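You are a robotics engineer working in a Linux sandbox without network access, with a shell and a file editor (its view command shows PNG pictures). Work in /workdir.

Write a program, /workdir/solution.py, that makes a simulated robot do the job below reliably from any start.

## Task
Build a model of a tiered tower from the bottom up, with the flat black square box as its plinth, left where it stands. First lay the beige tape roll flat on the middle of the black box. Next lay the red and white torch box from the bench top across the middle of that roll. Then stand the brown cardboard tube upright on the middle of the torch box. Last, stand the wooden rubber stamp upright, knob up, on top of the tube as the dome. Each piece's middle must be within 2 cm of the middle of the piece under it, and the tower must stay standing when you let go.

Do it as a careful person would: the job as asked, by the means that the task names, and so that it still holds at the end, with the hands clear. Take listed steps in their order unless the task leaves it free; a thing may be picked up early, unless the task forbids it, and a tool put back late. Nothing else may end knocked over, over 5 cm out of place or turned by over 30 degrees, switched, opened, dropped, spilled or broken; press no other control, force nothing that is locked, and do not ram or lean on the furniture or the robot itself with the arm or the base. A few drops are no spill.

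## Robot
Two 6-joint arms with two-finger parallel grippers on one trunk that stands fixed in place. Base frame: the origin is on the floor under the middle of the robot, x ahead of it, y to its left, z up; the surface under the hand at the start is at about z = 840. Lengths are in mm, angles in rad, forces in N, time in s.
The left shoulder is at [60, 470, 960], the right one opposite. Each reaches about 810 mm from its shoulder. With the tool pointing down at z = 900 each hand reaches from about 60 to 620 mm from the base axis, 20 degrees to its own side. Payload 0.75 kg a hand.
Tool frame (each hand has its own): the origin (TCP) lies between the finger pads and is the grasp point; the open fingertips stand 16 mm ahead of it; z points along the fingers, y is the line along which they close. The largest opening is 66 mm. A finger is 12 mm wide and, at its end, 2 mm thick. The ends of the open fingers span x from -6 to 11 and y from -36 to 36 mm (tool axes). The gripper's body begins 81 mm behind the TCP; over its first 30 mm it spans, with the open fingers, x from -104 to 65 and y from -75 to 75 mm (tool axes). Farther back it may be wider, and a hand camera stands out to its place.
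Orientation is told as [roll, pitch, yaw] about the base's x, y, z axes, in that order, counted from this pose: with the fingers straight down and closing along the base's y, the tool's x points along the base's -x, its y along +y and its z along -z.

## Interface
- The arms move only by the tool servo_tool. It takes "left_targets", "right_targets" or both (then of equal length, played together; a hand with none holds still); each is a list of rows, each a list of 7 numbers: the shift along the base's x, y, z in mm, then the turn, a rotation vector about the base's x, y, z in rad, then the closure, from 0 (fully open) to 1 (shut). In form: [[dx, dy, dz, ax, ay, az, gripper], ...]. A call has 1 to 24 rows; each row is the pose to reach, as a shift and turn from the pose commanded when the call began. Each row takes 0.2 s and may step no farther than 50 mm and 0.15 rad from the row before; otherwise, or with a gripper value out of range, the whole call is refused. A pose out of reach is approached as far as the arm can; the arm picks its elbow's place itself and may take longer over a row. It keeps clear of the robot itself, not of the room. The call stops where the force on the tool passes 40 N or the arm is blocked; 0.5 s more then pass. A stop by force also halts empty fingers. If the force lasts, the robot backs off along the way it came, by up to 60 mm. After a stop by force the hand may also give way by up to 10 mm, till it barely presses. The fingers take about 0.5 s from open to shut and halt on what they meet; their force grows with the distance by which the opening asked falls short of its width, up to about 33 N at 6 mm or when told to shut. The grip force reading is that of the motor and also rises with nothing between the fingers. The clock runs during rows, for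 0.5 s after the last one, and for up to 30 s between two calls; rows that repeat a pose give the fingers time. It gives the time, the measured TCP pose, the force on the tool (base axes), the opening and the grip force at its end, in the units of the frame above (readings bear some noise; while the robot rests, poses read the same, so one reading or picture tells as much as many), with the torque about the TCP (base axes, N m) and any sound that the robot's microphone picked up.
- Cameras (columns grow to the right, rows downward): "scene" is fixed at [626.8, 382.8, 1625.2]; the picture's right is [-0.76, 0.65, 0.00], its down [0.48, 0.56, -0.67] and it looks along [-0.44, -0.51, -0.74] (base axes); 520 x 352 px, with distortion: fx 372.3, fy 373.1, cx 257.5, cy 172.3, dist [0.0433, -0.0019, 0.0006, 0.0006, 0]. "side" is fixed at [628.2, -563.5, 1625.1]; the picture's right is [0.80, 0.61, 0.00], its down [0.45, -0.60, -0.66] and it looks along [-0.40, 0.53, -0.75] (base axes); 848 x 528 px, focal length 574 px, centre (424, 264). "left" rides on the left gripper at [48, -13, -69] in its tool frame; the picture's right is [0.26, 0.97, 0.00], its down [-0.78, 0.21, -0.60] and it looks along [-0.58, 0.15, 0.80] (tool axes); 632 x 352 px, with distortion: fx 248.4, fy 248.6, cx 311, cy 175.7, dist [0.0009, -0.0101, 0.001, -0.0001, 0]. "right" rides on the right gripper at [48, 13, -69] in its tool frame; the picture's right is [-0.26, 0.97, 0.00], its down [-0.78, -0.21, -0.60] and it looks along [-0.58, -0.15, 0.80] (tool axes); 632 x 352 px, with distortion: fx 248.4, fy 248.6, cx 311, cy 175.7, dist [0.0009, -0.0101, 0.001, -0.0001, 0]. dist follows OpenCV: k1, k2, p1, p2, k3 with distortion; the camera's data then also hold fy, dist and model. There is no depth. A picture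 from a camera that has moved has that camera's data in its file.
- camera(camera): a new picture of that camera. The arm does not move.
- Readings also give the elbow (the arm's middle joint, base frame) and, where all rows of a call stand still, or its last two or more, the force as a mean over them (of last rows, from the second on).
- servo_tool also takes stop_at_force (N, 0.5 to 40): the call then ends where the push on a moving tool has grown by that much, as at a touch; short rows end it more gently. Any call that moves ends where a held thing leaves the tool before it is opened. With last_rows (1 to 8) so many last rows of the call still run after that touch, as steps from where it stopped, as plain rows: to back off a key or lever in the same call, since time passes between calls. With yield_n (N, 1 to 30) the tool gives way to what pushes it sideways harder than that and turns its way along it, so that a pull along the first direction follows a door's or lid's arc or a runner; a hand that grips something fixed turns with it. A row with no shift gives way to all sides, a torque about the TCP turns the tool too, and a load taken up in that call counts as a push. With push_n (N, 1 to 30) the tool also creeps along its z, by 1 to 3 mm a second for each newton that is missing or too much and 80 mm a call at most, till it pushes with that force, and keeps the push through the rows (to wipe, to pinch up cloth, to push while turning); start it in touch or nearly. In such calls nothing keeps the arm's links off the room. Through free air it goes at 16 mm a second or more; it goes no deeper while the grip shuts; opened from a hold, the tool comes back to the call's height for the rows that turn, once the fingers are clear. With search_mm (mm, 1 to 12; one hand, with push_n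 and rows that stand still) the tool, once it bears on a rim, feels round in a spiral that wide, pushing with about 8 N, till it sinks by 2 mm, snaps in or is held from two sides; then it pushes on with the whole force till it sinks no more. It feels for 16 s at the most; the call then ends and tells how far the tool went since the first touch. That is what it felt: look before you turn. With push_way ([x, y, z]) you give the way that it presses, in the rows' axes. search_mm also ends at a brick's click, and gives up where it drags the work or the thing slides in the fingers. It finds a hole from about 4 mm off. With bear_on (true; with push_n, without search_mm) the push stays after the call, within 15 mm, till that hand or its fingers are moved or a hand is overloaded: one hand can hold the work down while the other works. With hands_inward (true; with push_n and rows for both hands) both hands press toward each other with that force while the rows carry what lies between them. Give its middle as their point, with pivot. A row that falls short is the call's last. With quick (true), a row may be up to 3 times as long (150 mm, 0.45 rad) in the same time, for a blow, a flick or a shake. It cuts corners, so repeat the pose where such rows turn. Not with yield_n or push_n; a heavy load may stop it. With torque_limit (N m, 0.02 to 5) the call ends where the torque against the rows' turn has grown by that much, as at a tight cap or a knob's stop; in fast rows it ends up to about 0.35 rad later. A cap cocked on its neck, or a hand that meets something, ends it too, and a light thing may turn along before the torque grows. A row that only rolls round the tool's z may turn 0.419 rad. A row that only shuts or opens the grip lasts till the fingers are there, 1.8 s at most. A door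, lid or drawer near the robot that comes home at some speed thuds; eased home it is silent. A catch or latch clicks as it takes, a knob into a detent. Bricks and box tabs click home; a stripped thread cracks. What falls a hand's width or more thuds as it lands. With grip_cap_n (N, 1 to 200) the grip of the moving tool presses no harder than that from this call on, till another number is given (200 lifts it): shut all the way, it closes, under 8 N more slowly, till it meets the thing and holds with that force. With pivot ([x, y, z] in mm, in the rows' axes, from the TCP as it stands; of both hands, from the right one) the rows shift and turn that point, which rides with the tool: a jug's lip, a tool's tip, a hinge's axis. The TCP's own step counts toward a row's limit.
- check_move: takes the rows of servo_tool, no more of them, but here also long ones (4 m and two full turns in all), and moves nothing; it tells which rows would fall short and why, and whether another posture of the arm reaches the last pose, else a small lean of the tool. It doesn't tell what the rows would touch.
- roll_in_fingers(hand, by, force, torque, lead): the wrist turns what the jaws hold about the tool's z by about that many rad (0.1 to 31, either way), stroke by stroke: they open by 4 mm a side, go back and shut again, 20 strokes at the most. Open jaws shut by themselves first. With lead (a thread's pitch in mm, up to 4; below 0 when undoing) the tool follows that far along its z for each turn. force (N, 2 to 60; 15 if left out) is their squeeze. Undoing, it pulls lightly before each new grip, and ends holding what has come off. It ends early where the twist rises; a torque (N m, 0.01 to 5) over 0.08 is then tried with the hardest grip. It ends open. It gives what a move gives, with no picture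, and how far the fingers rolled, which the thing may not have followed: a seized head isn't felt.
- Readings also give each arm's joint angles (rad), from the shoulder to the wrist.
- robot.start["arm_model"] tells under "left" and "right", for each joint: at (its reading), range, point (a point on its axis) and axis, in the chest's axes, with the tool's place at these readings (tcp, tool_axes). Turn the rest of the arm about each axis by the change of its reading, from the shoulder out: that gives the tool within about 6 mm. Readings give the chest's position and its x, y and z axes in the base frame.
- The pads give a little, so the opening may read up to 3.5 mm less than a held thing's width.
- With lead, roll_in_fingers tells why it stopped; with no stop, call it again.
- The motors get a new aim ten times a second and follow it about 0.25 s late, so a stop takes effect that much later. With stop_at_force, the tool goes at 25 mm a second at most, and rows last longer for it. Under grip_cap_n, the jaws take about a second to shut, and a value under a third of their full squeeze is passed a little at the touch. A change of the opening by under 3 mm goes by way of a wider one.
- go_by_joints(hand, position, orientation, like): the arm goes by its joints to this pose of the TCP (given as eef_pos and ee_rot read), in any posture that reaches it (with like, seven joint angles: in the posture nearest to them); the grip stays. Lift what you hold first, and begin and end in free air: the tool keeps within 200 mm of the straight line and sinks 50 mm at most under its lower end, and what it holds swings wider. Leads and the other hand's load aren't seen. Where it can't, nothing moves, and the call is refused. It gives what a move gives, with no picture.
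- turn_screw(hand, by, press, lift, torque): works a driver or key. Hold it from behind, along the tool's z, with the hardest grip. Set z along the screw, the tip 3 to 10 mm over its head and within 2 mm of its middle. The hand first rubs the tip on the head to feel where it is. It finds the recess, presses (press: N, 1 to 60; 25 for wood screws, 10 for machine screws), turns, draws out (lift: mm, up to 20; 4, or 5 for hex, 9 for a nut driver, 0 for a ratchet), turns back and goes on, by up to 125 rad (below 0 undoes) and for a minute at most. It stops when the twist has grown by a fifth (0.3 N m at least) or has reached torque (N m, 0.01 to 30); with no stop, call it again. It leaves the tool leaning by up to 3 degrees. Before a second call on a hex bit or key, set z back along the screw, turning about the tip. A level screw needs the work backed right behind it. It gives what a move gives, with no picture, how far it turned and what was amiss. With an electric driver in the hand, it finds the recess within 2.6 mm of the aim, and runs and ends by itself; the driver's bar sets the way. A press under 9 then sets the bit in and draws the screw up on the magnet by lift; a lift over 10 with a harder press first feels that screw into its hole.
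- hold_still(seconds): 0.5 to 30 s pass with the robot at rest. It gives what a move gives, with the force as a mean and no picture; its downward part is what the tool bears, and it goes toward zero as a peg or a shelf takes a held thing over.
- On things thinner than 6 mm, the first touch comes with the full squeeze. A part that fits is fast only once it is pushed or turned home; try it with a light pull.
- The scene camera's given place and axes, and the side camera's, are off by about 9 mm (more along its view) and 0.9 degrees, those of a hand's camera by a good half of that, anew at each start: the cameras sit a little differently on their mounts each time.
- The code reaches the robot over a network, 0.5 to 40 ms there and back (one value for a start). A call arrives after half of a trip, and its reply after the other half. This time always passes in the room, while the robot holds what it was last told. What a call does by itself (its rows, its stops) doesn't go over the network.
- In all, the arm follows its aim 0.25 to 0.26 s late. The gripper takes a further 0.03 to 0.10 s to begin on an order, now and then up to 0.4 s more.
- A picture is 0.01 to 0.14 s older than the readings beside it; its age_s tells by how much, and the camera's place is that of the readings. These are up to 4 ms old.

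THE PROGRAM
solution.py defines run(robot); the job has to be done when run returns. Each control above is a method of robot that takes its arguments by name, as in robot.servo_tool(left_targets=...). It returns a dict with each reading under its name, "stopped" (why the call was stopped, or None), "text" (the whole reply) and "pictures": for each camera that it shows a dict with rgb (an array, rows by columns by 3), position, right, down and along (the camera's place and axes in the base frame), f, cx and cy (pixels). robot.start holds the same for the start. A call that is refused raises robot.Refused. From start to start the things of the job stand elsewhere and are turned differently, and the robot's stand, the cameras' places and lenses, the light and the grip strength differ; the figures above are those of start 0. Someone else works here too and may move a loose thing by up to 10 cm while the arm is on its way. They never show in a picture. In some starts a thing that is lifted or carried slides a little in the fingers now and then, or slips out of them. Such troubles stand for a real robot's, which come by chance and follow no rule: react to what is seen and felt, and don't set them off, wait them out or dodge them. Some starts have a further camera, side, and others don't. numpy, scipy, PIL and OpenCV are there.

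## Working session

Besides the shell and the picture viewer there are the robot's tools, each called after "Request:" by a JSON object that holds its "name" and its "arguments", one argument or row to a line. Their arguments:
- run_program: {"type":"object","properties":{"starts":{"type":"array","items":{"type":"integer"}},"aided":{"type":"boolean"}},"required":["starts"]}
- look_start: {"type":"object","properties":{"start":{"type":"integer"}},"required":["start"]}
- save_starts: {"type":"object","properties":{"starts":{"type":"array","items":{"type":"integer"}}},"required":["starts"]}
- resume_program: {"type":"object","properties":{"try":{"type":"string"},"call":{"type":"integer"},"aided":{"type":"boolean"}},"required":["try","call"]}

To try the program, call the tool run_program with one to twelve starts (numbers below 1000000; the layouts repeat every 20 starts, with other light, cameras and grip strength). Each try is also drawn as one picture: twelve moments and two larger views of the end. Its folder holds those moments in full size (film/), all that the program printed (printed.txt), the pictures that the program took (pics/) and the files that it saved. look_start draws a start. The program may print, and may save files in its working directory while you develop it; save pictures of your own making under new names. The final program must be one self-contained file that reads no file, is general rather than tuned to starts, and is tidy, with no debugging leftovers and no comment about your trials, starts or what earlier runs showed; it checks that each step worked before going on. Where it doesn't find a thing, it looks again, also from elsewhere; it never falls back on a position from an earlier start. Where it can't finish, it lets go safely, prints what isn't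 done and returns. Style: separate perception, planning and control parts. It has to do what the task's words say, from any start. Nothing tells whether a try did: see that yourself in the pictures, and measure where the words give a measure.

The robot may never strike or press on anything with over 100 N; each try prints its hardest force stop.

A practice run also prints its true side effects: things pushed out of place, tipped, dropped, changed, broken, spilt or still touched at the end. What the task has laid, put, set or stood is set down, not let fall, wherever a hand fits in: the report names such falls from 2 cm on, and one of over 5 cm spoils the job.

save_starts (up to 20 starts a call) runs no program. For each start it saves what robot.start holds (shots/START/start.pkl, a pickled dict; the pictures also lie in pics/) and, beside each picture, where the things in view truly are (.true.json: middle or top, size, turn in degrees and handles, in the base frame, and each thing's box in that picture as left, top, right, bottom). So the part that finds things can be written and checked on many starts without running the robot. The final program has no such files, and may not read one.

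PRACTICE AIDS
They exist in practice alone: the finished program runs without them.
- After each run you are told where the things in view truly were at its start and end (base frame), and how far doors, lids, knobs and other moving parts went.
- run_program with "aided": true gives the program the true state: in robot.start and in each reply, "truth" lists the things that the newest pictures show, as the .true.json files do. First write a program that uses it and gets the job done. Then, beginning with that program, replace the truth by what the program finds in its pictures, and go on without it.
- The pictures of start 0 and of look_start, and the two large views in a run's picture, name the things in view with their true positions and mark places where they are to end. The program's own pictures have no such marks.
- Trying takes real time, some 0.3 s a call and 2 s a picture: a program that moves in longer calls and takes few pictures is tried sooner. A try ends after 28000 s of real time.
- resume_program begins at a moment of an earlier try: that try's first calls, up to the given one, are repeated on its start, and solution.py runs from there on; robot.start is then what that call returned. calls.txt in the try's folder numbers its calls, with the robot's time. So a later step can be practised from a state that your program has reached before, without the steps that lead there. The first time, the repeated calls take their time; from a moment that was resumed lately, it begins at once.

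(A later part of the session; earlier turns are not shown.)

```bash
cd /workdir && ls && cat build.sh && wc -l src/*
```

```text
__pycache__
build.sh
dev_armfit.py
dev_base.py
dev_bench.py
dev_calls.py
dev_cand.py
dev_col.py
dev_collect.py
dev_faults.py
dev_find.py
dev_finger.py
dev_fingmask.py
dev_force.py
dev_geo.py
dev_init.py
dev_kin.py
dev_lag.py
dev_lib.py
dev_list.py
dev_mont.py
dev_mount.py
dev_moved.py
dev_plan.py
dev_pnp.py
dev_shape.py
dev_shape2.py
dev_shove.py
dev_slide.py
dev_start.py
dev_sub.py
dev_topple.py
dev_track.py
dev_view.py
pics
runs
shots
solution.py
src
src_bak_ctx3
src_bak_ctx5
start0
v
#!/bin/sh
cd /workdir
cat src/[1-6]0_*.py > solution.py
[ "$1" = dev -o "$1" = fault ] && cat src/dev_wrap.py >> solution.py
[ "$1" = fault ] && cat src/dev_fault.py >> solution.py
python -m py_compile solution.py && wc -l solution.py
   257 src/10_geometry.py
   217 src/20_models.py
   680 src/30_perception.py
   375 src/40_planning.py
   101 src/50_control.py
   346 src/60_job.py
    28 src/dev_fault.py
   109 src/dev_wrap.py
  2113 total
```

```bash
cd /workdir && cat src/60_job.py
```

```text
class Skills:
    """Looking, taking and setting down. Each step is checked; one that fails raises Trouble."""
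    MOVED = 15              # mm that a piece may be from where its grip was planned
    LINED_UP = 5.0          # mm that a held piece may be beside its place
    MOST_STOPS = 2          # while one piece is being set down
    PRESS = 1.5             # mm that a piece is lowered beyond its support
    # The stages of an approach: mm short of the grip, and the leeway along the tool's axes
    STAGES = ((50, (8, 3, 15)), (22, (8, 3, 15)), (0, (3.5, 3, 4.5)))
    # How far a piece may shift and turn: in the fingers, along the tool's axes, and when let go
    WHEN_LIFTED = (2.5, 2.5, 2.5, 0.03, 0.03, 0.04)
    WHEN_CARRIED = (3, 0.7, 4, 0.02, 0.05, 0.02)
    WHEN_LOWERED = (1, 0.3, 1.5, 0.008, 0.02, 0.008)
    WHEN_LET_GO = (3, 3, 1, 0.01, 0.01, 0.05)

    def __init__(self, control, perception, planner, fixed_cameras):
        self.control, self.perception, self.planner = control, perception, planner
        self.fixed_cameras = fixed_cameras
        self.taken_from = {}        # the pose of each held piece before it was lifted
        self.site_watched = False   # the free hand stands where it sees the site

    @property
    def belief(self):
        return self.perception.belief

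    # ---- moving

    def travel(self, hand, tool):
        """Goes to a pose by a clear route, for which the other hand makes way if need be."""
        route, other = self.planner.route(hand, tool), other_hand(hand)
        if route is None and not self.belief.load(other):
            self.site_watched = False
            self._go(other, self.planner.route(other, self.planner.rest(other)))
            route = self.planner.route(hand, tool)
        self._go(hand, route)

    def _go(self, hand, route):
        if route is None:
            raise Trouble(f"there is no clear way for the {hand} hand")
        for posture in route:
            self.control.move(hand, [posture], Control.BRISK)

    def glide(self, hand, tool):
        far = norm(tool[:3, 3] - self.belief.tool(hand)[:3, 3]) > 15
        self.control.move(hand, self.planner.line(hand, tool),
                          Control.CAREFUL if far else Control.GENTLE)

    def park(self, *hands):
        for hand in hands:
            if norm(self.belief.tool(hand)[:3, 3] - self.planner.rest(hand)[:3, 3]) > 30:
                self.travel(hand, self.planner.rest(hand))

    def make_safe(self):
        """After any trouble: gets both hands empty, open and out from among the pieces."""
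        self.control.pause()
        for hand in HANDS:
            piece = self.belief.load(hand)
            if piece and self._holds(hand):
                self._put_back(piece)
            elif piece:
                self.perception.lose(piece)
            for tool in self.planner.way_out(hand):
                self.glide(hand, tool)
            self.control.fingers(hand, FULL_OPENING)

    # ---- looking

    def look(self, *cameras):
        """Gives the pieces that are confirmed to be where they are then believed to be."""
        self.control.pause()
        return self.perception.absorb([self.control.picture(camera) for camera in cameras])

    def inspect(self, piece):
        """Looks at a piece from near by, from two places if need be; else it counts as lost."""
        for distance, elevation in ((270, 0.75), (330, 0.35)):
            for hand, tool in self.planner.viewpoints(self.belief.middle(piece), distance, elevation)[:1]:
                self.travel(hand, tool)
                if piece in self.look(hand, *self.fixed_cameras):
                    return
            self.park(*HANDS)
        self.perception.lose(piece, refuted=True)
        raise Trouble(f"the {piece.name} is not where it was")

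    def search(self, piece):
        """Looks from ever more places till the piece is found."""
        self.park(*HANDS)
        self.look(*self.fixed_cameras, *HANDS)
        for target in self.planner.search_targets(self.perception.last_places.get(piece)):
            if piece in self.belief.known:
                return
            for hand, tool in self.planner.viewpoints(target, 330, 0.9)[:1]:
                self.park(other_hand(hand))
                self.travel(hand, tool)
                self.look(hand, *self.fixed_cameras)
        if piece not in self.belief.known:
            raise Impasse(f"the {piece.name} cannot be found")

    def _post_watcher(self, hand, tools, site):
        """Has the other hand look at the site from where it is out of the way of these poses."""
        watcher = other_hand(hand)
        self.travel(watcher, self.planner.lookout(hand, tools, site.place(self.belief)))
        self.site_watched = True
        self.look(watcher)
        if site.support in self.perception.suspect:
            raise Trouble(f"the {site.support.name} is not seen where it should be")

    # ---- taking

    def take(self, plan, site):
        """Posts the other hand to watch the site, then grips and lifts the piece."""
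        hand, piece = plan.hand, plan.piece
        planned_at = self.belief.middle(piece)

        def look_for_grip():
            if piece not in self.look(hand):
                self.perception.suspect.add(piece)
                raise Trouble(f"the {piece.name} is not seen where it should be")
            if norm(self.belief.middle(piece) - planned_at) > self.MOVED:
                raise Trouble(f"the {piece.name} has moved")
            return self.belief.pose(piece) @ plan.grip

        if plan.upside_down:
            self.belief.put(piece, piece.upside_down(self.belief.pose(piece)), self.WHEN_LET_GO)
        self._post_watcher(hand, [self.belief.pose(piece) @ plan.grip, plan.release], site)
        _, viewpoint = self.planner.viewpoint(hand, planned_at, 270, 0.75, Planner.LOW)
        if viewpoint is not None:
            self.travel(hand, viewpoint)
            self.look(hand)
        self.travel(hand, backed(self.belief.pose(piece) @ plan.grip, Planner.APPROACH))
        self.control.fingers(hand, piece.hold.opening)
        grip = look_for_grip()
        for back, leeway in self.STAGES:
            for _ in range(3):
                self.glide(hand, backed(grip, back))
                grip = look_for_grip()
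                error = apply(inv(backed(grip, back)), self.belief.tool(hand)[:3, 3])
                misfit = (abs(error) / leeway).max()
                if misfit < 1:
                    break
            if misfit > 2:
                raise Trouble(f"the fingers could not be lined up with the {piece.name}")
        self._grip(hand, piece)
        self.glide(hand, shifted(self.belief.tool(hand), UP * 35))
        self._watch(piece, self.WHEN_LIFTED, hand)
        slide = apply(inv(self.belief.values[piece]), PAD) - apply(plan.grip, PAD)
        if norm(slide) > piece.hold.slide:
            raise Trouble(f"the {piece.name} has slid in the fingers")

    def _grip(self, hand, piece):
        width = piece.hold.width
        self.control.fingers(hand, width + 5, width - 2, 0, grip_cap_n=piece.hold.force)
        if not -8 < self.control.reading(hand).opening - width < 5:
            self.control.fingers(hand, piece.hold.opening)
            self.perception.suspect.add(piece)
            raise Trouble(f"the fingers did not close on the {piece.name}")
        self.taken_from[piece] = self.belief.pose(piece)
        self.belief.hand_over(piece, hand)

    def _holds(self, hand):
        return self.control.reading(hand).opening > 0.4 * self.belief.load(hand).hold.width

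    def _watch(self, piece, spread, *cameras):
        """Looks how a held piece now lies in the fingers. Gives the confirmed pieces."""
        self.belief.doubt(piece, spread)
        confirmed = self.look(*cameras)
        if not self._holds(self.belief.holder[piece]):
            raise Trouble(f"the {piece.name} has slipped out")
        return confirmed

    # ---- setting down

    def stand(self, piece, site):
        """Lowers a held piece upright on to the site, steered by both hands' cameras."""
        hand, pushes, stops = self.belief.holder[piece], 0, 0
        for step in range(14):
            place, tool = site.place(self.belief), self.belief.tool(hand)
            pose = self.belief.pose(piece)
            aside, gap = pose[:2, 3] - place[:2], pose[2, 3] - place[2]
            amiss = norm(aside) > self.LINED_UP + 2 * (gap < 3) or lean_of(pose) > 0.05
            if not amiss and gap <= 1 + 1.5 * pushes:
                self._let_go(piece, levelled(pose, np.r_[pose[:2, 3], place[2]]))
                return
            try:
                if step == 0 or norm(aside) > 25:
                    self._bring(piece, site)
                elif amiss and gap < 3:
                    pushes = 0
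                    self.glide(hand, shifted(tool, UP * 12))
                elif amiss or gap > 20:
                    height = np.clip(gap - 4, 8, 14)
                    self.glide(hand, self.planner.upright(piece, place + UP * height))
                else:
                    pushes += 1
                    self.glide(hand, shifted(tool, np.r_[-aside * (gap > 5), -gap - self.PRESS]))
            except Stopped:
                stops += 1
                if stops > self.MOST_STOPS or not self._holds(hand):
                    raise
            confirmed = self._watch(piece, self.WHEN_LOWERED, other_hand(hand), hand)
            if piece not in confirmed or site.support in self.perception.suspect:
                raise Trouble(f"the {piece.name} cannot be seen over its place")
        raise Trouble(f"the {piece.name} could not be lined up")

    def _bring(self, piece, site):
        """Carries a held piece to a little above the site."""
        hand = self.belief.holder[piece]
        release = self.planner.release(piece, site.place(self.belief))
        self.belief.doubt(piece, self.WHEN_CARRIED)
        self.travel(hand, shifted(release, UP * Planner.HOVER))
        if not self.site_watched:
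            self._post_watcher(hand, [release], site)

    def _put_back(self, piece):
        """Returns a held piece to where it was taken from."""
        def tool_at(height):
            return shifted(self.taken_from[piece] @ inv(self.belief.values[piece]), UP * height)

        hand = self.belief.holder[piece]
        if norm(tool_at(0)[:2, 3] - self.belief.tool(hand)[:2, 3]) > 20:
            self.travel(hand, tool_at(Planner.HOVER))
        self._watch(piece, self.WHEN_CARRIED, hand)
        with contextlib.suppress(Trouble):      # a stop on the way down means that it has landed
            if self.belief.tool(hand)[2, 3] > tool_at(20)[2, 3]:
                self.glide(hand, tool_at(12))
                self._watch(piece, self.WHEN_LOWERED, hand)
            self.glide(hand, tool_at(-self.PRESS))
        self._let_go(piece, self.belief.pose(piece))

    def _let_go(self, piece, pose):
        hand = self.belief.holder[piece]
        width = self.control.reading(hand).opening
        self.belief.put(piece, pose, self.WHEN_LET_GO)
        self.perception.suspect.add(piece)
        self.control.fingers(hand, width - 1, width + 4, width + 10, piece.hold.opening)
        self.glide(hand, backed(self.belief.tool(hand), Planner.APPROACH))
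        self.control.fingers(hand, FULL_OPENING)
        self.look(other_hand(hand), hand)


# ======================================================================================
# The job
# ======================================================================================

class Job:
    """Takes stock, moves the next piece, and goes on until the tower is seen to stand."""
    MOST_STEPS = 26
    # mm that a piece may be off the middle of the one under it: the topmost, and a lower one
    CENTRED, CENTRED_ENOUGH = 12, 17

    def __init__(self, robot):
        start = robot.start
        chest = frame_of_axes(start["chest axes"], start["chest position"])
        arms = {hand: Kinematics(start["arm_model"][hand], chest) for hand in HANDS}
        readings = {hand: Reading.of(start, hand, arms[hand]) for hand in HANDS}
        pictures = {camera: Picture(camera, data) for camera, data in start["pictures"].items()}
        self.fixed_cameras = sorted(set(pictures) - set(HANDS))
        self.perception = Perception(arms, readings, pictures)
        self.planner = Planner(self.perception)
        self.skills = Skills(Control(robot, self.perception), self.perception, self.planner,
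                             self.fixed_cameras)
        for camera in [*self.fixed_cameras, *HANDS]:
            self.perception.absorb([pictures[camera]], toppled=False)

    @property
    def belief(self):
        return self.perception.belief

    def run(self):
        troubled = False
        for _ in range(self.MOST_STEPS):
            try:
                if troubled:
                    self.skills.make_safe()
                troubled = False
                if self.step():
                    print("Done: the tower stands.")
                    return
            except Trouble as trouble:
                print(f"Taking stock: {trouble}.")
                troubled = True
            except Impasse as impasse:
                print(f"Cannot go on: {impasse}.")
                break
        self.give_up()

    def step(self):
        """Does the next thing that is needed. True once the tower is seen to stand."""
        self.take_stock()
        piece = self.first_amiss()
        if piece is None:
            return self.stands_alone()
        site = Site(TOWER[TOWER.index(piece) - 1])
        hindrance = self.planner.in_the_way(piece, site)
        if hindrance:
            self.set_aside(hindrance)
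        elif not self.carry(piece, site):
            self.set_aside(piece, *self.planner.neighbours(piece))
        return False

    def take_stock(self):
        for piece in TOWER:
            if piece not in self.belief.known:
                self.skills.search(piece)
        for piece in reversed(TOWER):
            if piece in self.perception.suspect:
                self.skills.inspect(piece)

    def first_amiss(self):
        for support, piece, upper in zip(TOWER, TOWER[1:], [*TOWER[2:], None]):
            bears = self.belief.stands_on(upper, piece, self.CENTRED_ENOUGH)
            if not self.belief.stands_on(piece, support, self.CENTRED_ENOUGH if bears else self.CENTRED):
                return piece
        return None

    def carry(self, piece, site):
        """Moves the piece to the site; False if there is no grip for that."""
        plan = self.planner.transfer(piece, site.place(self.belief))
        if plan is not None:
            self.skills.take(plan, site)
            self.skills.stand(piece, site)
        return plan is not None

    def set_aside(self, *pieces):
        """Stands the first of these pieces that can be taken on a free spot of the bench."""
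        if not any(self.carry(piece, Site(spot=spot))
                   for piece in pieces for spot in self.planner.free_spots(piece)[:6]):
            raise Impasse(f"there is no way to take the {pieces[0].name}")

    def stands_alone(self):
        """Takes the hands away, the nearer one first, and looks whether the tower still stands."""
        top = self.belief.middle(STAMP)
        for hand in sorted(HANDS, key=lambda hand: norm(self.belief.tool(hand)[:3, 3] - top)):
            self.skills.park(hand)
            self.skills.look(*self.fixed_cameras, *HANDS)
        return not self.perception.suspect and self.first_amiss() is None

    def give_up(self):
        for clear_away in (self.skills.make_safe, lambda: self.skills.park(*HANDS)):
            with contextlib.suppress(Trouble):
                clear_away()
        for support, piece in itertools.pairwise(TOWER):
            if not self.belief.stands_on(piece, support, self.CENTRED_ENOUGH):
                print(f"Not done: the {piece.name} is not on the middle of the {support.name}.")


def run(robot):
    Job(robot).run()
```

```bash
cd /workdir && cat src/40_planning.py src/50_control.py
```

```text
# ======================================================================================
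# Planning
# ======================================================================================

def other_hand(hand):
    return HANDS[1 - HANDS.index(hand)]


def backed(tool, distance):
    """The tool drawn back along its fingers."""
    return shifted(tool, -distance * tool[:3, 2])


def heading_of(tool):
    """Where a tool that closes level leans to."""
    return np.arctan2(-tool[0, 1], tool[1, 1])


@dataclass
class Site:
    """Where a piece is to stand: on another piece, or else on a spot of the bench."""
    support: Piece = None
    spot: np.ndarray = None

    def place(self, belief):
        return self.support.top(belief.pose(self.support)) if self.support else self.spot


@dataclass
class Transfer:
    """A way to move a piece."""
    piece: Piece
    hand: str
    grip: np.ndarray        # the tool in the piece's frame
    upside_down: bool       # the piece's frame is to be turned over first
    release: np.ndarray     # the tool as it lets go


class Obstacles:
    """What a hand has to keep clear of: the bench, some pieces and the other arm.

    The bench is taken to be cleared only as far as the pieces first stood. Beyond may be anything.
    """
    ARM_MARGIN = 25
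    CLUTTER_TOP = BENCH_Z + 220

    def __init__(self, belief, hand, pieces, cleared, other_postures=None):
        self.belief, self.hand, self.cleared = belief, hand, cleared
        self.things = np.vstack([np.zeros((0, 3))] + [apply(belief.pose(piece), piece.skin)
                                                      for piece in pieces])
        other = other_hand(hand)
        if other_postures is None:
            other_postures = [belief.readings[other].joints]
        self.arm = np.vstack([np.zeros((0, 3))] + [
            apply(pose, part.skin) for joints in other_postures
            for part, pose in self._parts(other, joints, FULL_OPENING)])

    def _parts(self, hand, joints, opening):
        tool = self.belief.tool(hand, joints=joints)
        return [(CAMERA_HOUSING, tool), (LINK, self.belief.arms[hand].links(joints)[1]),
                *[(part, tool @ place) for part, place in hand_parts(opening)]]

    def trespass(self, joints, opening):
        """How far the hand reaches beyond the cleared part of the bench; below 0 if it doesn't."""
        points = np.vstack([apply(pose, part.vertices)
                            for part, pose in self._parts(self.hand, joints, opening)])
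        return np.minimum(points[:, 0] - self.cleared, self.CLUTTER_TOP - points[:, 2]).max()

    def clearance(self, joints, opening, load=None, grip=None):
        """The room left round the hand, the forearm and a piece held in that grip."""
        parts = self._parts(self.hand, joints, opening)
        tool = parts[0][1]
        room = min(apply(pose, part.vertices)[:, 2].min() for part, pose in parts) - BENCH_Z
        if load:
            carried = tool @ inv(grip)
            room = min(room, apply(carried, load.skin)[:, 2].min() - BENCH_Z)
        for points, margin in ((self.things, 0), (self.arm, self.ARM_MARGIN)):
            for part, pose in parts:
                local = apply(inv(pose), points)
                room = min(room, part.distance(local).min(initial=np.inf) - margin)
            if load:
                room = min(room, load.distance(carried, points).min(initial=np.inf) - margin)
        return room


class Planner:
    """Chooses grips, viewpoints and routes from the current belief."""
    APPROACH = 80           # mm that the tool comes and goes along its fingers
    SHALLOWER = 4           # mm by which a lying piece is gripped, to keep off the bench
    HOVER = 45              # mm over its place at which a piece is first lined up
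    ROUTE_ROOMS = (40, 15)  # mm wanted from what is known, and from the uncleared bench
    LOW, HIGH = 990, 1050   # least height of a hand that looks; HIGH clears any unseen piece

    def __init__(self, perception):
        self.perception = perception

    @property
    def belief(self):
        return self.perception.belief

    def obstacles(self, hand, but=(), other_postures=None):
        pieces = [piece for piece in self.belief.pieces()
                  if piece not in but and self.belief.holder.get(piece) != hand]
        cleared = max((home[0] + 10 for home in self.perception.homes.values()),
                      default=np.mean(Perception.BENCH_AREA[0]))
        return Obstacles(self.belief, hand, pieces, cleared, other_postures)

    def joints(self, hand, tool):
        joints = self.belief.joints_for(hand, tool)
        if joints is None:
            raise Trouble(f"the {hand} hand cannot reach {tool[:3, 3].round()}")
        return joints

    def _strain(self, hand, *tools):
        """How awkward the worst of these poses is: near full stretch or a straight wrist."""
        arm, worst = self.belief.arms[hand], 0.0
        for tool in tools:
            joints, slack = self.belief.joints_for(hand, tool), arm.slack(tool)
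            if joints is None or slack < 10 or joints[arm.WRIST_BEND] < 0.2:
                return np.inf
            worst = max(worst, (max(0, 50 - slack) / 16) ** 2
                        + (max(0, 0.5 - joints[arm.WRIST_BEND]) / 0.2) ** 2
                        + (joints[3] / 1.6) ** 2 + (joints[5] / 2.0) ** 2)
        return worst

    def _crowding(self, obstacles, opening, tools, *load, least=5, ample=30):
        postures = [self.joints(obstacles.hand, tool) for tool in tools]
        room = min(obstacles.clearance(joints, opening, *load) for joints in postures)
        if room < least:
            return np.inf
        return (4 * (max(0, ample - room) / (ample - least)) ** 2
                + max(0, *[obstacles.trespass(joints, opening) for joints in postures]) / 5)

    @staticmethod
    def _cheapest(options, extra_cost):
        """The (cost, option) that is least once the dearer to reckon extra cost is added."""
        best = np.inf, None
        for cost, option in sorted(options, key=lambda entry: entry[0]):
            if cost >= best[0]:
                break
            cost += extra_cost(option)
            if cost < best[0]:
                best = cost, option
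        return best

    # ---- grips

    def transfer(self, piece, place):
        """The best way to stand the piece with its foot at that place, or None."""
        hold, pose = piece.hold, self.belief.pose(piece)
        ends, toppled = {False: pose}, lean_of(pose) > 1
        if piece.reversible and toppled:
            ends[True] = piece.upside_down(pose)
        around = {hand: self.obstacles(hand, [piece], []) for hand in HANDS}

        def grip(contact, tilt):
            pads = frame(facing(0, tilt), contact) @ frame(position=-PAD)
            return backed(pads, self.SHALLOWER * toppled)

        @functools.cache
        def placing(hand, *way):
            if not self._fits(piece, grip(*way)):
                return np.inf, None
            return self._release(piece, grip(*way), place, around[hand])

        def further_cost(option):
            hand, way, tool, _ = option
            cost = placing(hand, *way)[0]
            if cost == np.inf:
                return cost
            tools = [backed(tool, back) for back in (0, self.APPROACH / 2, self.APPROACH)]
            return cost + self._crowding(around[hand], hold.opening, tools, least=2)

        options = []
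        for contact, tilt, upside_down, step in itertools.product(
                hold.contacts, np.radians(range(-110, 111, 5)), ends, range(hold.headings)):
            spin = frame(turn(UP * 2 * np.pi * step / hold.headings))
            tool = ends[upside_down] @ spin @ grip(contact, tilt)
            if abs(tool[2, 1]) < 0.2 and tool[2, 2] < -0.15:
                cost = hold.contacts[contact] + ((abs(tilt) - hold.tilt) / 0.3) ** 2 + 6 * (tilt < 0)
                options += [(cost + self._pick_cost(hand, tool), (hand, (contact, tilt), tool, upside_down))
                            for hand in HANDS]
        _, best = self._cheapest(options, further_cost)
        if best is None:
            return None
        hand, way, tool, upside_down = best
        return Transfer(piece, hand, inv(ends[upside_down]) @ tool, upside_down, placing(hand, *way)[1])

    def _pick_cost(self, hand, tool):
        """A hand that comes straight from its shoulder keeps off whatever lies beyond the piece."""
        strain = self._strain(hand, tool, backed(tool, self.APPROACH), shifted(tool, UP * self.HOVER))
        outward = self.belief.arms[hand].heading(tool[:3, 3])
        astray = norm(tool[:2, 2]) - tool[:2, 2] @ [np.cos(outward), np.sin(outward)]
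        return strain + 6 * astray

    @staticmethod
    def _fits(piece, grip):
        """Whether the open hand can come to the grip without touching the piece."""
        return all(part.distance(apply(inv(backed(grip, back) @ place), piece.skin)).min() > 3
                   for part, place in hand_parts(piece.hold.opening) + [(CAMERA_HOUSING, np.eye(4))]
                   for back in (0, 15, 30))

    def _release(self, piece, grip, place, obstacles):
        """The (cost, tool pose) at which a piece in that grip is best stood at the place."""
        hand, options = obstacles.hand, []
        outward = self.belief.arms[hand].heading(place) - heading_of(grip)
        for swing in np.radians(range(-180, 180, 12)):
            tool = frame(turn(UP * (outward + swing)), place) @ grip
            options.append((self._strain(hand, tool, shifted(tool, UP * self.HOVER),
                                         backed(tool, self.APPROACH)), tool))
        opening = piece.hold.opening
        return self._cheapest(options, lambda tool: (
            self._crowding(obstacles, opening, [tool, backed(tool, self.APPROACH / 2)])
            + self._crowding(obstacles, opening, [shifted(tool, UP * 20)], piece, grip, ample=15)))

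    def release(self, piece, place):
        """The tool pose that stands a held piece at the place, as it now lies in the fingers."""
        hand = self.belief.holder[piece]
        _, tool = self._release(piece, inv(self.belief.values[piece]), place, self.obstacles(hand))
        if tool is None:
            raise Trouble(f"the {piece.name} cannot be set down in this grip")
        return tool

    def upright(self, piece, place):
        """The nearest tool pose at which a held piece is upright with its foot at the place."""
        return levelled(self.belief.pose(piece), place) @ inv(self.belief.values[piece])

    def in_the_way(self, piece, site):
        """The highest of the later pieces that lies on this one or where it is to go, or None."""
        belief, place = self.belief, site.place(self.belief)
        reach = norm(piece.skin[:, :2], axis=1).max() + 15

        def hinders(other):
            points = apply(belief.pose(other), other.skin)
            return any(((norm(points[:, :2] - over[:2], axis=1) < reach)
                        & (points[:, 2] > over[2] + 4)).any() and points[:, 2].min() > BENCH_Z + 15
                       for over in (place, belief.middle(piece)))

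        return max(filter(hinders, TOWER[TOWER.index(piece) + 1:]), default=None,
                   key=lambda other: belief.middle(other)[2])

    def neighbours(self, piece):
        """The later pieces that may keep the hand from this one, the nearest first."""
        points = apply(self.belief.pose(piece), piece.skin)
        gaps = {other: other.distance(self.belief.pose(other), points).min()
                for other in TOWER[TOWER.index(piece) + 1:]}
        return sorted((other for other in gaps if gaps[other] < self.APPROACH), key=gaps.get)

    def free_spots(self, piece):
        """Spots of the bench with room for the piece, where pieces have stood or close by."""
        belief, here = self.belief, self.belief.middle(piece)
        reach = norm(piece.skin[:, :2], axis=1).max() + 25
        others = self.obstacles(HANDS[0], [piece]).things[:, :2]
        homes = sorted(self.perception.homes.values(), key=lambda home: norm(home - here))
        spots = [home + shift for shift in [np.zeros(3), *circle(45, 0, 4)] for home in homes]
        return [spot for spot in spots if norm(others - spot[:2], axis=1).min() > reach
                and (lean_of(belief.pose(piece)) > 1 or norm((spot - here)[:2]) > 40)]

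    # ---- viewpoints

    def rest(self, hand):
        """A pose high on the hand's own side."""
        shoulder = self.belief.arms[hand].shoulder
        heading = -np.sign(shoulder[1]) * 0.45
        return frame(facing(heading, 0.25),
                     shoulder + [300 * np.cos(heading), 300 * np.sin(heading), 220])

    def viewpoint(self, hand, target, distance, elevation, lowest, other_postures=None):
        """The (cost, tool pose) from which the hand's camera has the target in its middle."""
        mount = self.belief.values["camera", hand]
        obstacles = self.obstacles(hand, other_postures=other_postures)
        outward, options = self.belief.arms[hand].heading(target), []
        for swing, rise, stretch in itertools.product(np.radians(range(-45, 46, 15)),
                                                      np.radians(range(-10, 41, 10)),
                                                      (0.85, 1, 1.2, 1.45, 1.8)):
            tilt = np.pi / 2 - np.arccos(mount[2, 2]) - elevation - rise
            rotation = facing(outward + swing, tilt)
            tool = frame(rotation, target - rotation @ apply(mount, UP * distance * stretch))
            if tool[2, 3] >= lowest:
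                options.append((self._strain(hand, tool) + (swing / 0.5) ** 2 + (rise / 0.25) ** 2
                                + (np.log(stretch) / 0.2) ** 2, tool))
        return self._cheapest(options, lambda tool: self._crowding(
            obstacles, FULL_OPENING, [tool], least=25, ample=60))

    def viewpoints(self, target, distance, elevation):
        """A (hand, tool pose) for each free hand that can look at the target, the best first."""
        lowest = self.LOW if self.belief.known >= set(TOWER) else self.HIGH
        views = [(*self.viewpoint(hand, target, distance, elevation, lowest), hand)
                 for hand in HANDS if not self.belief.load(hand)]
        return [(hand, tool) for _, tool, hand in sorted(views, key=lambda view: view[0])
                if tool is not None]

    def search_targets(self, last_place):
        """Points of the bench to look at for a lost piece, the likeliest first."""
        targets = list(corners((380, 600), (-450, -150, 150, 450), [BENCH_Z]))
        if last_place is None:
            return targets
        below = np.r_[last_place[:2], BENCH_Z + 30]
        return [below, *sorted(targets, key=lambda target: norm(target - below))]

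    def lookout(self, hand, tools, place):
        """A pose from which the other hand sees the place while this one goes through the poses."""
        postures = [self.belief.joints_for(hand, shifted(tool, UP * rise))
                    for tool in tools for rise in (0, 100)]
        postures = [joints for joints in postures if joints is not None]
        postures += [np.mean(postures, axis=0), self.belief.readings[hand].joints]
        _, tool = self.viewpoint(other_hand(hand), place, 250, 0.45, self.LOW, postures)
        return self.rest(other_hand(hand)) if tool is None else tool

    # ---- routes

    def line(self, hand, tool):
        """Postures along the straight way to a pose."""
        start = self.belief.tool(hand)
        step = step_between(start, tool)
        count = int(norm(step[:3]) / 15) + 1
        return [self.joints(hand, nudged(start, step * (i + 1) / count)) for i in range(count)]

    def way_out(self, hand):
        """Poses that take a hand back along its fingers and up, if it is among the pieces."""
        tool, reading = self.belief.tool(hand), self.belief.readings[hand]
        way = []
        if (tool[2, 3] < self.LOW - 15
                or self.obstacles(hand, other_postures=[]).clearance(reading.joints, reading.opening) < 25):
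            way.append(tool := backed(tool, self.APPROACH))
        if way and tool[2, 3] < self.HIGH:
            way.append(shifted(tool, UP * (self.HIGH - tool[2, 3])))
        return [tool for tool in way if self.belief.joints_for(hand, tool) is not None]

    def route(self, hand, tool):
        """The postures to pass through on a clear way to a pose, or None if there is none."""
        belief, obstacles = self.belief, self.obstacles(hand)
        piece, opening = belief.load(hand), belief.readings[hand].opening
        load = (piece, inv(belief.values[piece])) if piece else ()
        start, end = belief.readings[hand].joints, self.joints(hand, tool)

        def rooms(joints):
            return np.array([obstacles.clearance(joints, opening, *load),
                             -obstacles.trespass(joints, opening)])

        ends = [(belief.tool(hand, joints=joints)[:3, 3], rooms(joints)) for joints in (start, end)]

        @functools.cache
        def risk(first, last):
            """The cost of a leg that has less room than is wanted; less is wanted near the ends."""
            worst, count = 0.0, int(abs(np.subtract(last, first)).max() / 0.04) + 3
            for joints in np.linspace(first, last, count)[1:]:
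                here = belief.tool(hand, joints=joints)[:3, 3]
                wanted = np.min([self.ROUTE_ROOMS, *[room - 4 + 0.25 * norm(here - point)
                                                     for point, room in ends]], axis=0)
                short, beyond = np.maximum(wanted - rooms(joints), 0)
                if short > 0.6 * max(wanted[0], 8):
                    return np.inf
                worst = max(worst, 20 * short / max(wanted[0], 8) + beyond / 5)
            return worst

        options = []
        for first, middle, last in itertools.product(self._aloft(hand, belief.tool(hand)),
                                                     ([], [self.joints(hand, self.rest(hand))]),
                                                     self._aloft(hand, tool)):
            postures = np.array([start, *first, *middle, *last, end])
            length = norm(np.diff(postures, axis=0) * [1, 1, 1, 0.3, 0.3, 0.2], axis=1).sum()
            options.append((length + 0.1 * len(postures), postures))
        _, postures = self._cheapest(options, lambda way: max(
            risk(tuple(first), tuple(last)) for first, last in itertools.pairwise(way)))
        return None if postures is None else list(postures[1:])

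    def _aloft(self, hand, tool):
        """Ways to go higher than a pose: none, and postures above it and nearer to the shoulder."""
        inward = unit((self.belief.arms[hand].shoulder - tool[:3, 3]) * [1, 1, 0])
        postures = [self.belief.joints_for(hand, shifted(tool, rise * (UP + draw * inward)))
                    for rise, draw in ((50, 0), (110, 0), (70, 1), (170, 0.4), (260, 0.4))]
        return [[]] + [[joints] for joints in postures if joints is not None]


# ======================================================================================
# Control
# ======================================================================================

class Control:
    """Moves the arms to postures and works the fingers.

    Friction lets each joint stand anywhere within some play of its aim. A joint that is to
    turn back has that play taken up first, so that the tool keeps to its way.
    """
    PLAY = np.array([2, 23, 6, 3, 4, 4]) / 1000
    PLAY_TAKEN = 0.85
    NOT_WORTH_A_REVERSAL = np.array([0.7, 1.5, 1.5, 3, 3, 4]) / 1000
    ROWS_A_CALL = 24
    BRISK, CAREFUL, GENTLE = 30, 12, 3      # mm a row

    def __init__(self, robot, perception):
        self.robot, self.perception = robot, perception
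        self.aim = {hand: self.reading(hand).joints for hand in HANDS}
        self.closure = {hand: self._closure(round(self.reading(hand).opening)) for hand in HANDS}

    def reading(self, hand):
        return self.perception.belief.readings[hand]

    def _read(self, reply):
        belief = self.perception.belief
        belief.read({hand: Reading.of(reply, hand, belief.arms[hand]) for hand in HANDS})

    def _send(self, hand, rows, **options):
        try:
            reply = self.robot.servo_tool(**{hand + "_targets": np.round(rows, 5).tolist()}, **options)
        except self.robot.Refused as refusal:
            raise Trouble(f"a move of the {hand} hand was refused: {refusal}") from None
        self._read(reply)
        if reply["stopped"]:
            self.aim[hand] = self.reading(hand).joints
            raise Stopped(f"the {hand} hand was stopped: {reply['stopped']}")

    def pause(self, seconds=0.5):
        self._read(self.robot.hold_still(seconds=seconds))

    def picture(self, camera):
        return Picture(camera, self.robot.camera(camera=camera)["pictures"][camera])

    def move(self, hand, postures, pace):
        """Goes through the postures in one smooth stroke."""
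        arm, start = self.perception.belief.arms[hand], self.reading(hand).joints
        play = np.clip(self.aim[hand] - start, -self.PLAY, self.PLAY)
        path = np.array([start, *postures])
        held_back = ((abs(path - start).max(0) < self.NOT_WORTH_A_REVERSAL)
                     & ((path[-1] - start) * play <= 0))
        path[:, held_back] = start[held_back]
        path, aims = self._paced(arm, path, pace), [start + play]
        for here, there in itertools.pairwise(path):
            ahead = np.sign(there - here) * self.PLAY
            slack = np.where(ahead != 0, ahead - play, 0)
            play = play + self.PLAY_TAKEN * slack
            if len(aims) == 1 and abs(slack).max() > 0.005:
                aims.append(here + play)
            aims.append(there + play)
        poses = self._in_rows([arm.pose(aim) for aim in aims])
        for first in range(0, len(poses) - 1, self.ROWS_A_CALL):
            self._send(hand, [[*step_between(poses[first], pose), self.closure[hand]]
                              for pose in poses[first + 1:first + 1 + self.ROWS_A_CALL]])
        arrived, last_way = self.reading(hand).joints, np.sign(path[-1] - path[-2])
        followed = (arrived - start) * last_way > 0.003
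        self.aim[hand] = np.where(followed, arrived + last_way * self.PLAY, aims[-1])

    @staticmethod
    def _paced(arm, path, pace):
        """One posture a row, at up to that pace, starting and ending slowly."""
        steps = np.array([step_between(arm.pose(a), arm.pose(b)) for a, b in zip(path, path[1:])])
        lengths = np.maximum(norm(steps[:, :3], axis=1), 300 * abs(np.diff(path, axis=0)).max(1))
        marks = np.r_[0, np.cumsum(lengths + 1e-6)]
        speeds = np.ones(int(marks[-1] / pace) + 2)
        speeds[[0, -1]] = 0.5
        places = marks[-1] * np.r_[0, np.cumsum(speeds)] / speeds.sum()
        return np.transpose([np.interp(places, marks, joint) for joint in path.T])

    @staticmethod
    def _in_rows(poses):
        """The poses, with more put in wherever a step would be too long for a row."""
        rows = poses[:1]
        for start, end in zip(poses, poses[1:]):
            step = step_between(start, end)
            count = int(max(norm(step[:3]) / 48, norm(step[3:]) / 0.14)) + 1
            rows += [nudged(start, step * (i + 1) / count) for i in range(count)]
        return rows

    @staticmethod
    def _closure(opening):
        return float(np.clip(1 - opening / FULL_OPENING, 0, 1))

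    def fingers(self, hand, *openings, **options):
        """Aims the fingers at each of these openings in turn."""
        closures = [self._closure(opening) for opening in openings]
        if closures != [self.closure[hand]]:
            self.closure[hand] = closures[-1]
            self._send(hand, [[0] * 6 + [closure] for closure in closures], **options)
```

```bash
cd /workdir && cat dev_faults.py src/dev_fault.py; ls runs | tail -30
```

```text
# writes src/dev_fault.py: my own deliberate let-go's (practice only) keyed by layout. usage: layout:piece:when ...
import sys,json,glob
tab={}
for a in sys.argv[1:]:
    s,*f=a.split(':');tr={}
    for fn in glob.glob(f'shots/{s}/pics/*.true.json'):
        for t in json.load(open(fn))['things']: tr[t['name']]=t
    tab[tuple(round(x) for n in ('beige tape roll','torch box') for x in tr[n]['centre'][:2])]=f
open('src/dev_fault.py','w').write(f'''

_FAULTS = {tab!r}
_F = dict(f=None, n=0, stand=False)
def _drop(c, hand):
    _say('!! INJECTED let-go', _F['f']); _F['f'] = None
    c._send(hand, [[0] * 6 + [0.0]] * 3 + [[0] * 6 + [1.0]])
def _hit(b, when):
    f = _F['f']
    return next((h for p, h in b.holder.items() if f and p.name.startswith(f[0]) and f[1] == when), None)
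def _fw(sk, piece, *a):
    h = _hit(sk.belief, 'hover' if _F['stand'] else 'lift')
    if h: _drop(sk.control, h)
def _fm(c, r, b, hand, *a):
    if _F['stand'] and _hit(c.perception.belief, 'leg') == hand: _drop(c, hand)
_wrap(Skills, '_watch', None, _fw)
_wrap(Control, 'move', _fm)
_wrap(Skills, 'stand', None, lambda *a: _F.update(stand=True))
_wrap(Skills, 'take', None, lambda *a: _F.update(stand=False))
_run2 = run
def run(robot):
    tr = {{t['name']: t for t in robot.start.get('truth') or []}}
    if 'beige tape roll' in tr and 'torch box' in tr:
        key = np.array([x for n in ('beige tape roll', 'torch box') for x in tr[n]['centre'][:2]])
        _F['f'] = next((f for k, f in _FAULTS.items() if abs(key - k).max() < 3), None)
    _say('FAULT', _F['f'])
    if _F['f'] and 'noside' in _F['f']: robot.start['pictures'].pop('side', None)
    _run2(robot)
''')


_FAULTS = {(367, 180, 326, -346): ['card', 'lift'], (384, 251, 399, -209): ['card', 'leg'], (353, 195, 349, -300): ['card', 'hover'], (338, 243, 341, -213): ['rubb', 'lift'], (393, 246, 395, -226): ['rubb', 'leg'], (354, 234, 342, -266): ['rubb', 'hover'], (418, 239, 414, -324): ['torch', 'leg'], (349, 213, 392, -308): ['torch', 'hover'], (380, 223, 318, -243): ['tape', 'leg'], (368, 249, 282, -193): ['tape', 'hover', 'noside'], (359, 378, 299, -141): ['card', 'leg', 'noside'], (339, 154, 344, -379): ['x', 'noside']}
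_F = dict(f=None, n=0, stand=False)
def _drop(c, hand):
    _say('!! INJECTED let-go', _F['f']); _F['f'] = None
    c._send(hand, [[0] * 6 + [0.0]] * 3 + [[0] * 6 + [1.0]])
def _hit(b, when):
    f = _F['f']
    return next((h for p, h in b.holder.items() if f and p.name.startswith(f[0]) and f[1] == when), None)
def _fw(sk, piece, *a):
    h = _hit(sk.belief, 'hover' if _F['stand'] else 'lift')
    if h: _drop(sk.control, h)
def _fm(c, r, b, hand, *a):
    if _F['stand'] and _hit(c.perception.belief, 'leg') == hand: _drop(c, hand)
_wrap(Skills, '_watch', None, _fw)
_wrap(Control, 'move', _fm)
_wrap(Skills, 'stand', None, lambda *a: _F.update(stand=True))
_wrap(Skills, 'take', None, lambda *a: _F.update(stand=False))
_run2 = run
def run(robot):
    tr = {t['name']: t for t in robot.start.get('truth') or []}
    if 'beige tape roll' in tr and 'torch box' in tr:
        key = np.array([x for n in ('beige tape roll', 'torch box') for x in tr[n]['centre'][:2]])
        _F['f'] = next((f for k, f in _FAULTS.items() if abs(key - k).max() < 3), None)
    _say('FAULT', _F['f'])
    if _F['f'] and 'noside' in _F['f']: robot.start['pictures'].pop('side', None)
    _run2(robot)
008_start105
008_start106
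008_start107
008_start108
008_start109
008_start111
009_start102
009_start104
009_start105
009_start110
009_start112
009_start113
009_start114
009_start115
009_start116
009_start117
009_start118
009_start119
010_start200
010_start201
010_start202
010_start203
010_start204
010_start205
010_start206
010_start207
010_start208
010_start209
010_start211
010_start213
```

```bash
cd /workdir && export OMP_NUM_THREADS=1 && cp -r src src_bak_ctx6 && python dev_faults.py 3:rubb:lift 4:rubb:leg 5:rubb:hover 12:rubb:leg && ./build.sh fault
```

```text
2113 solution.py
```

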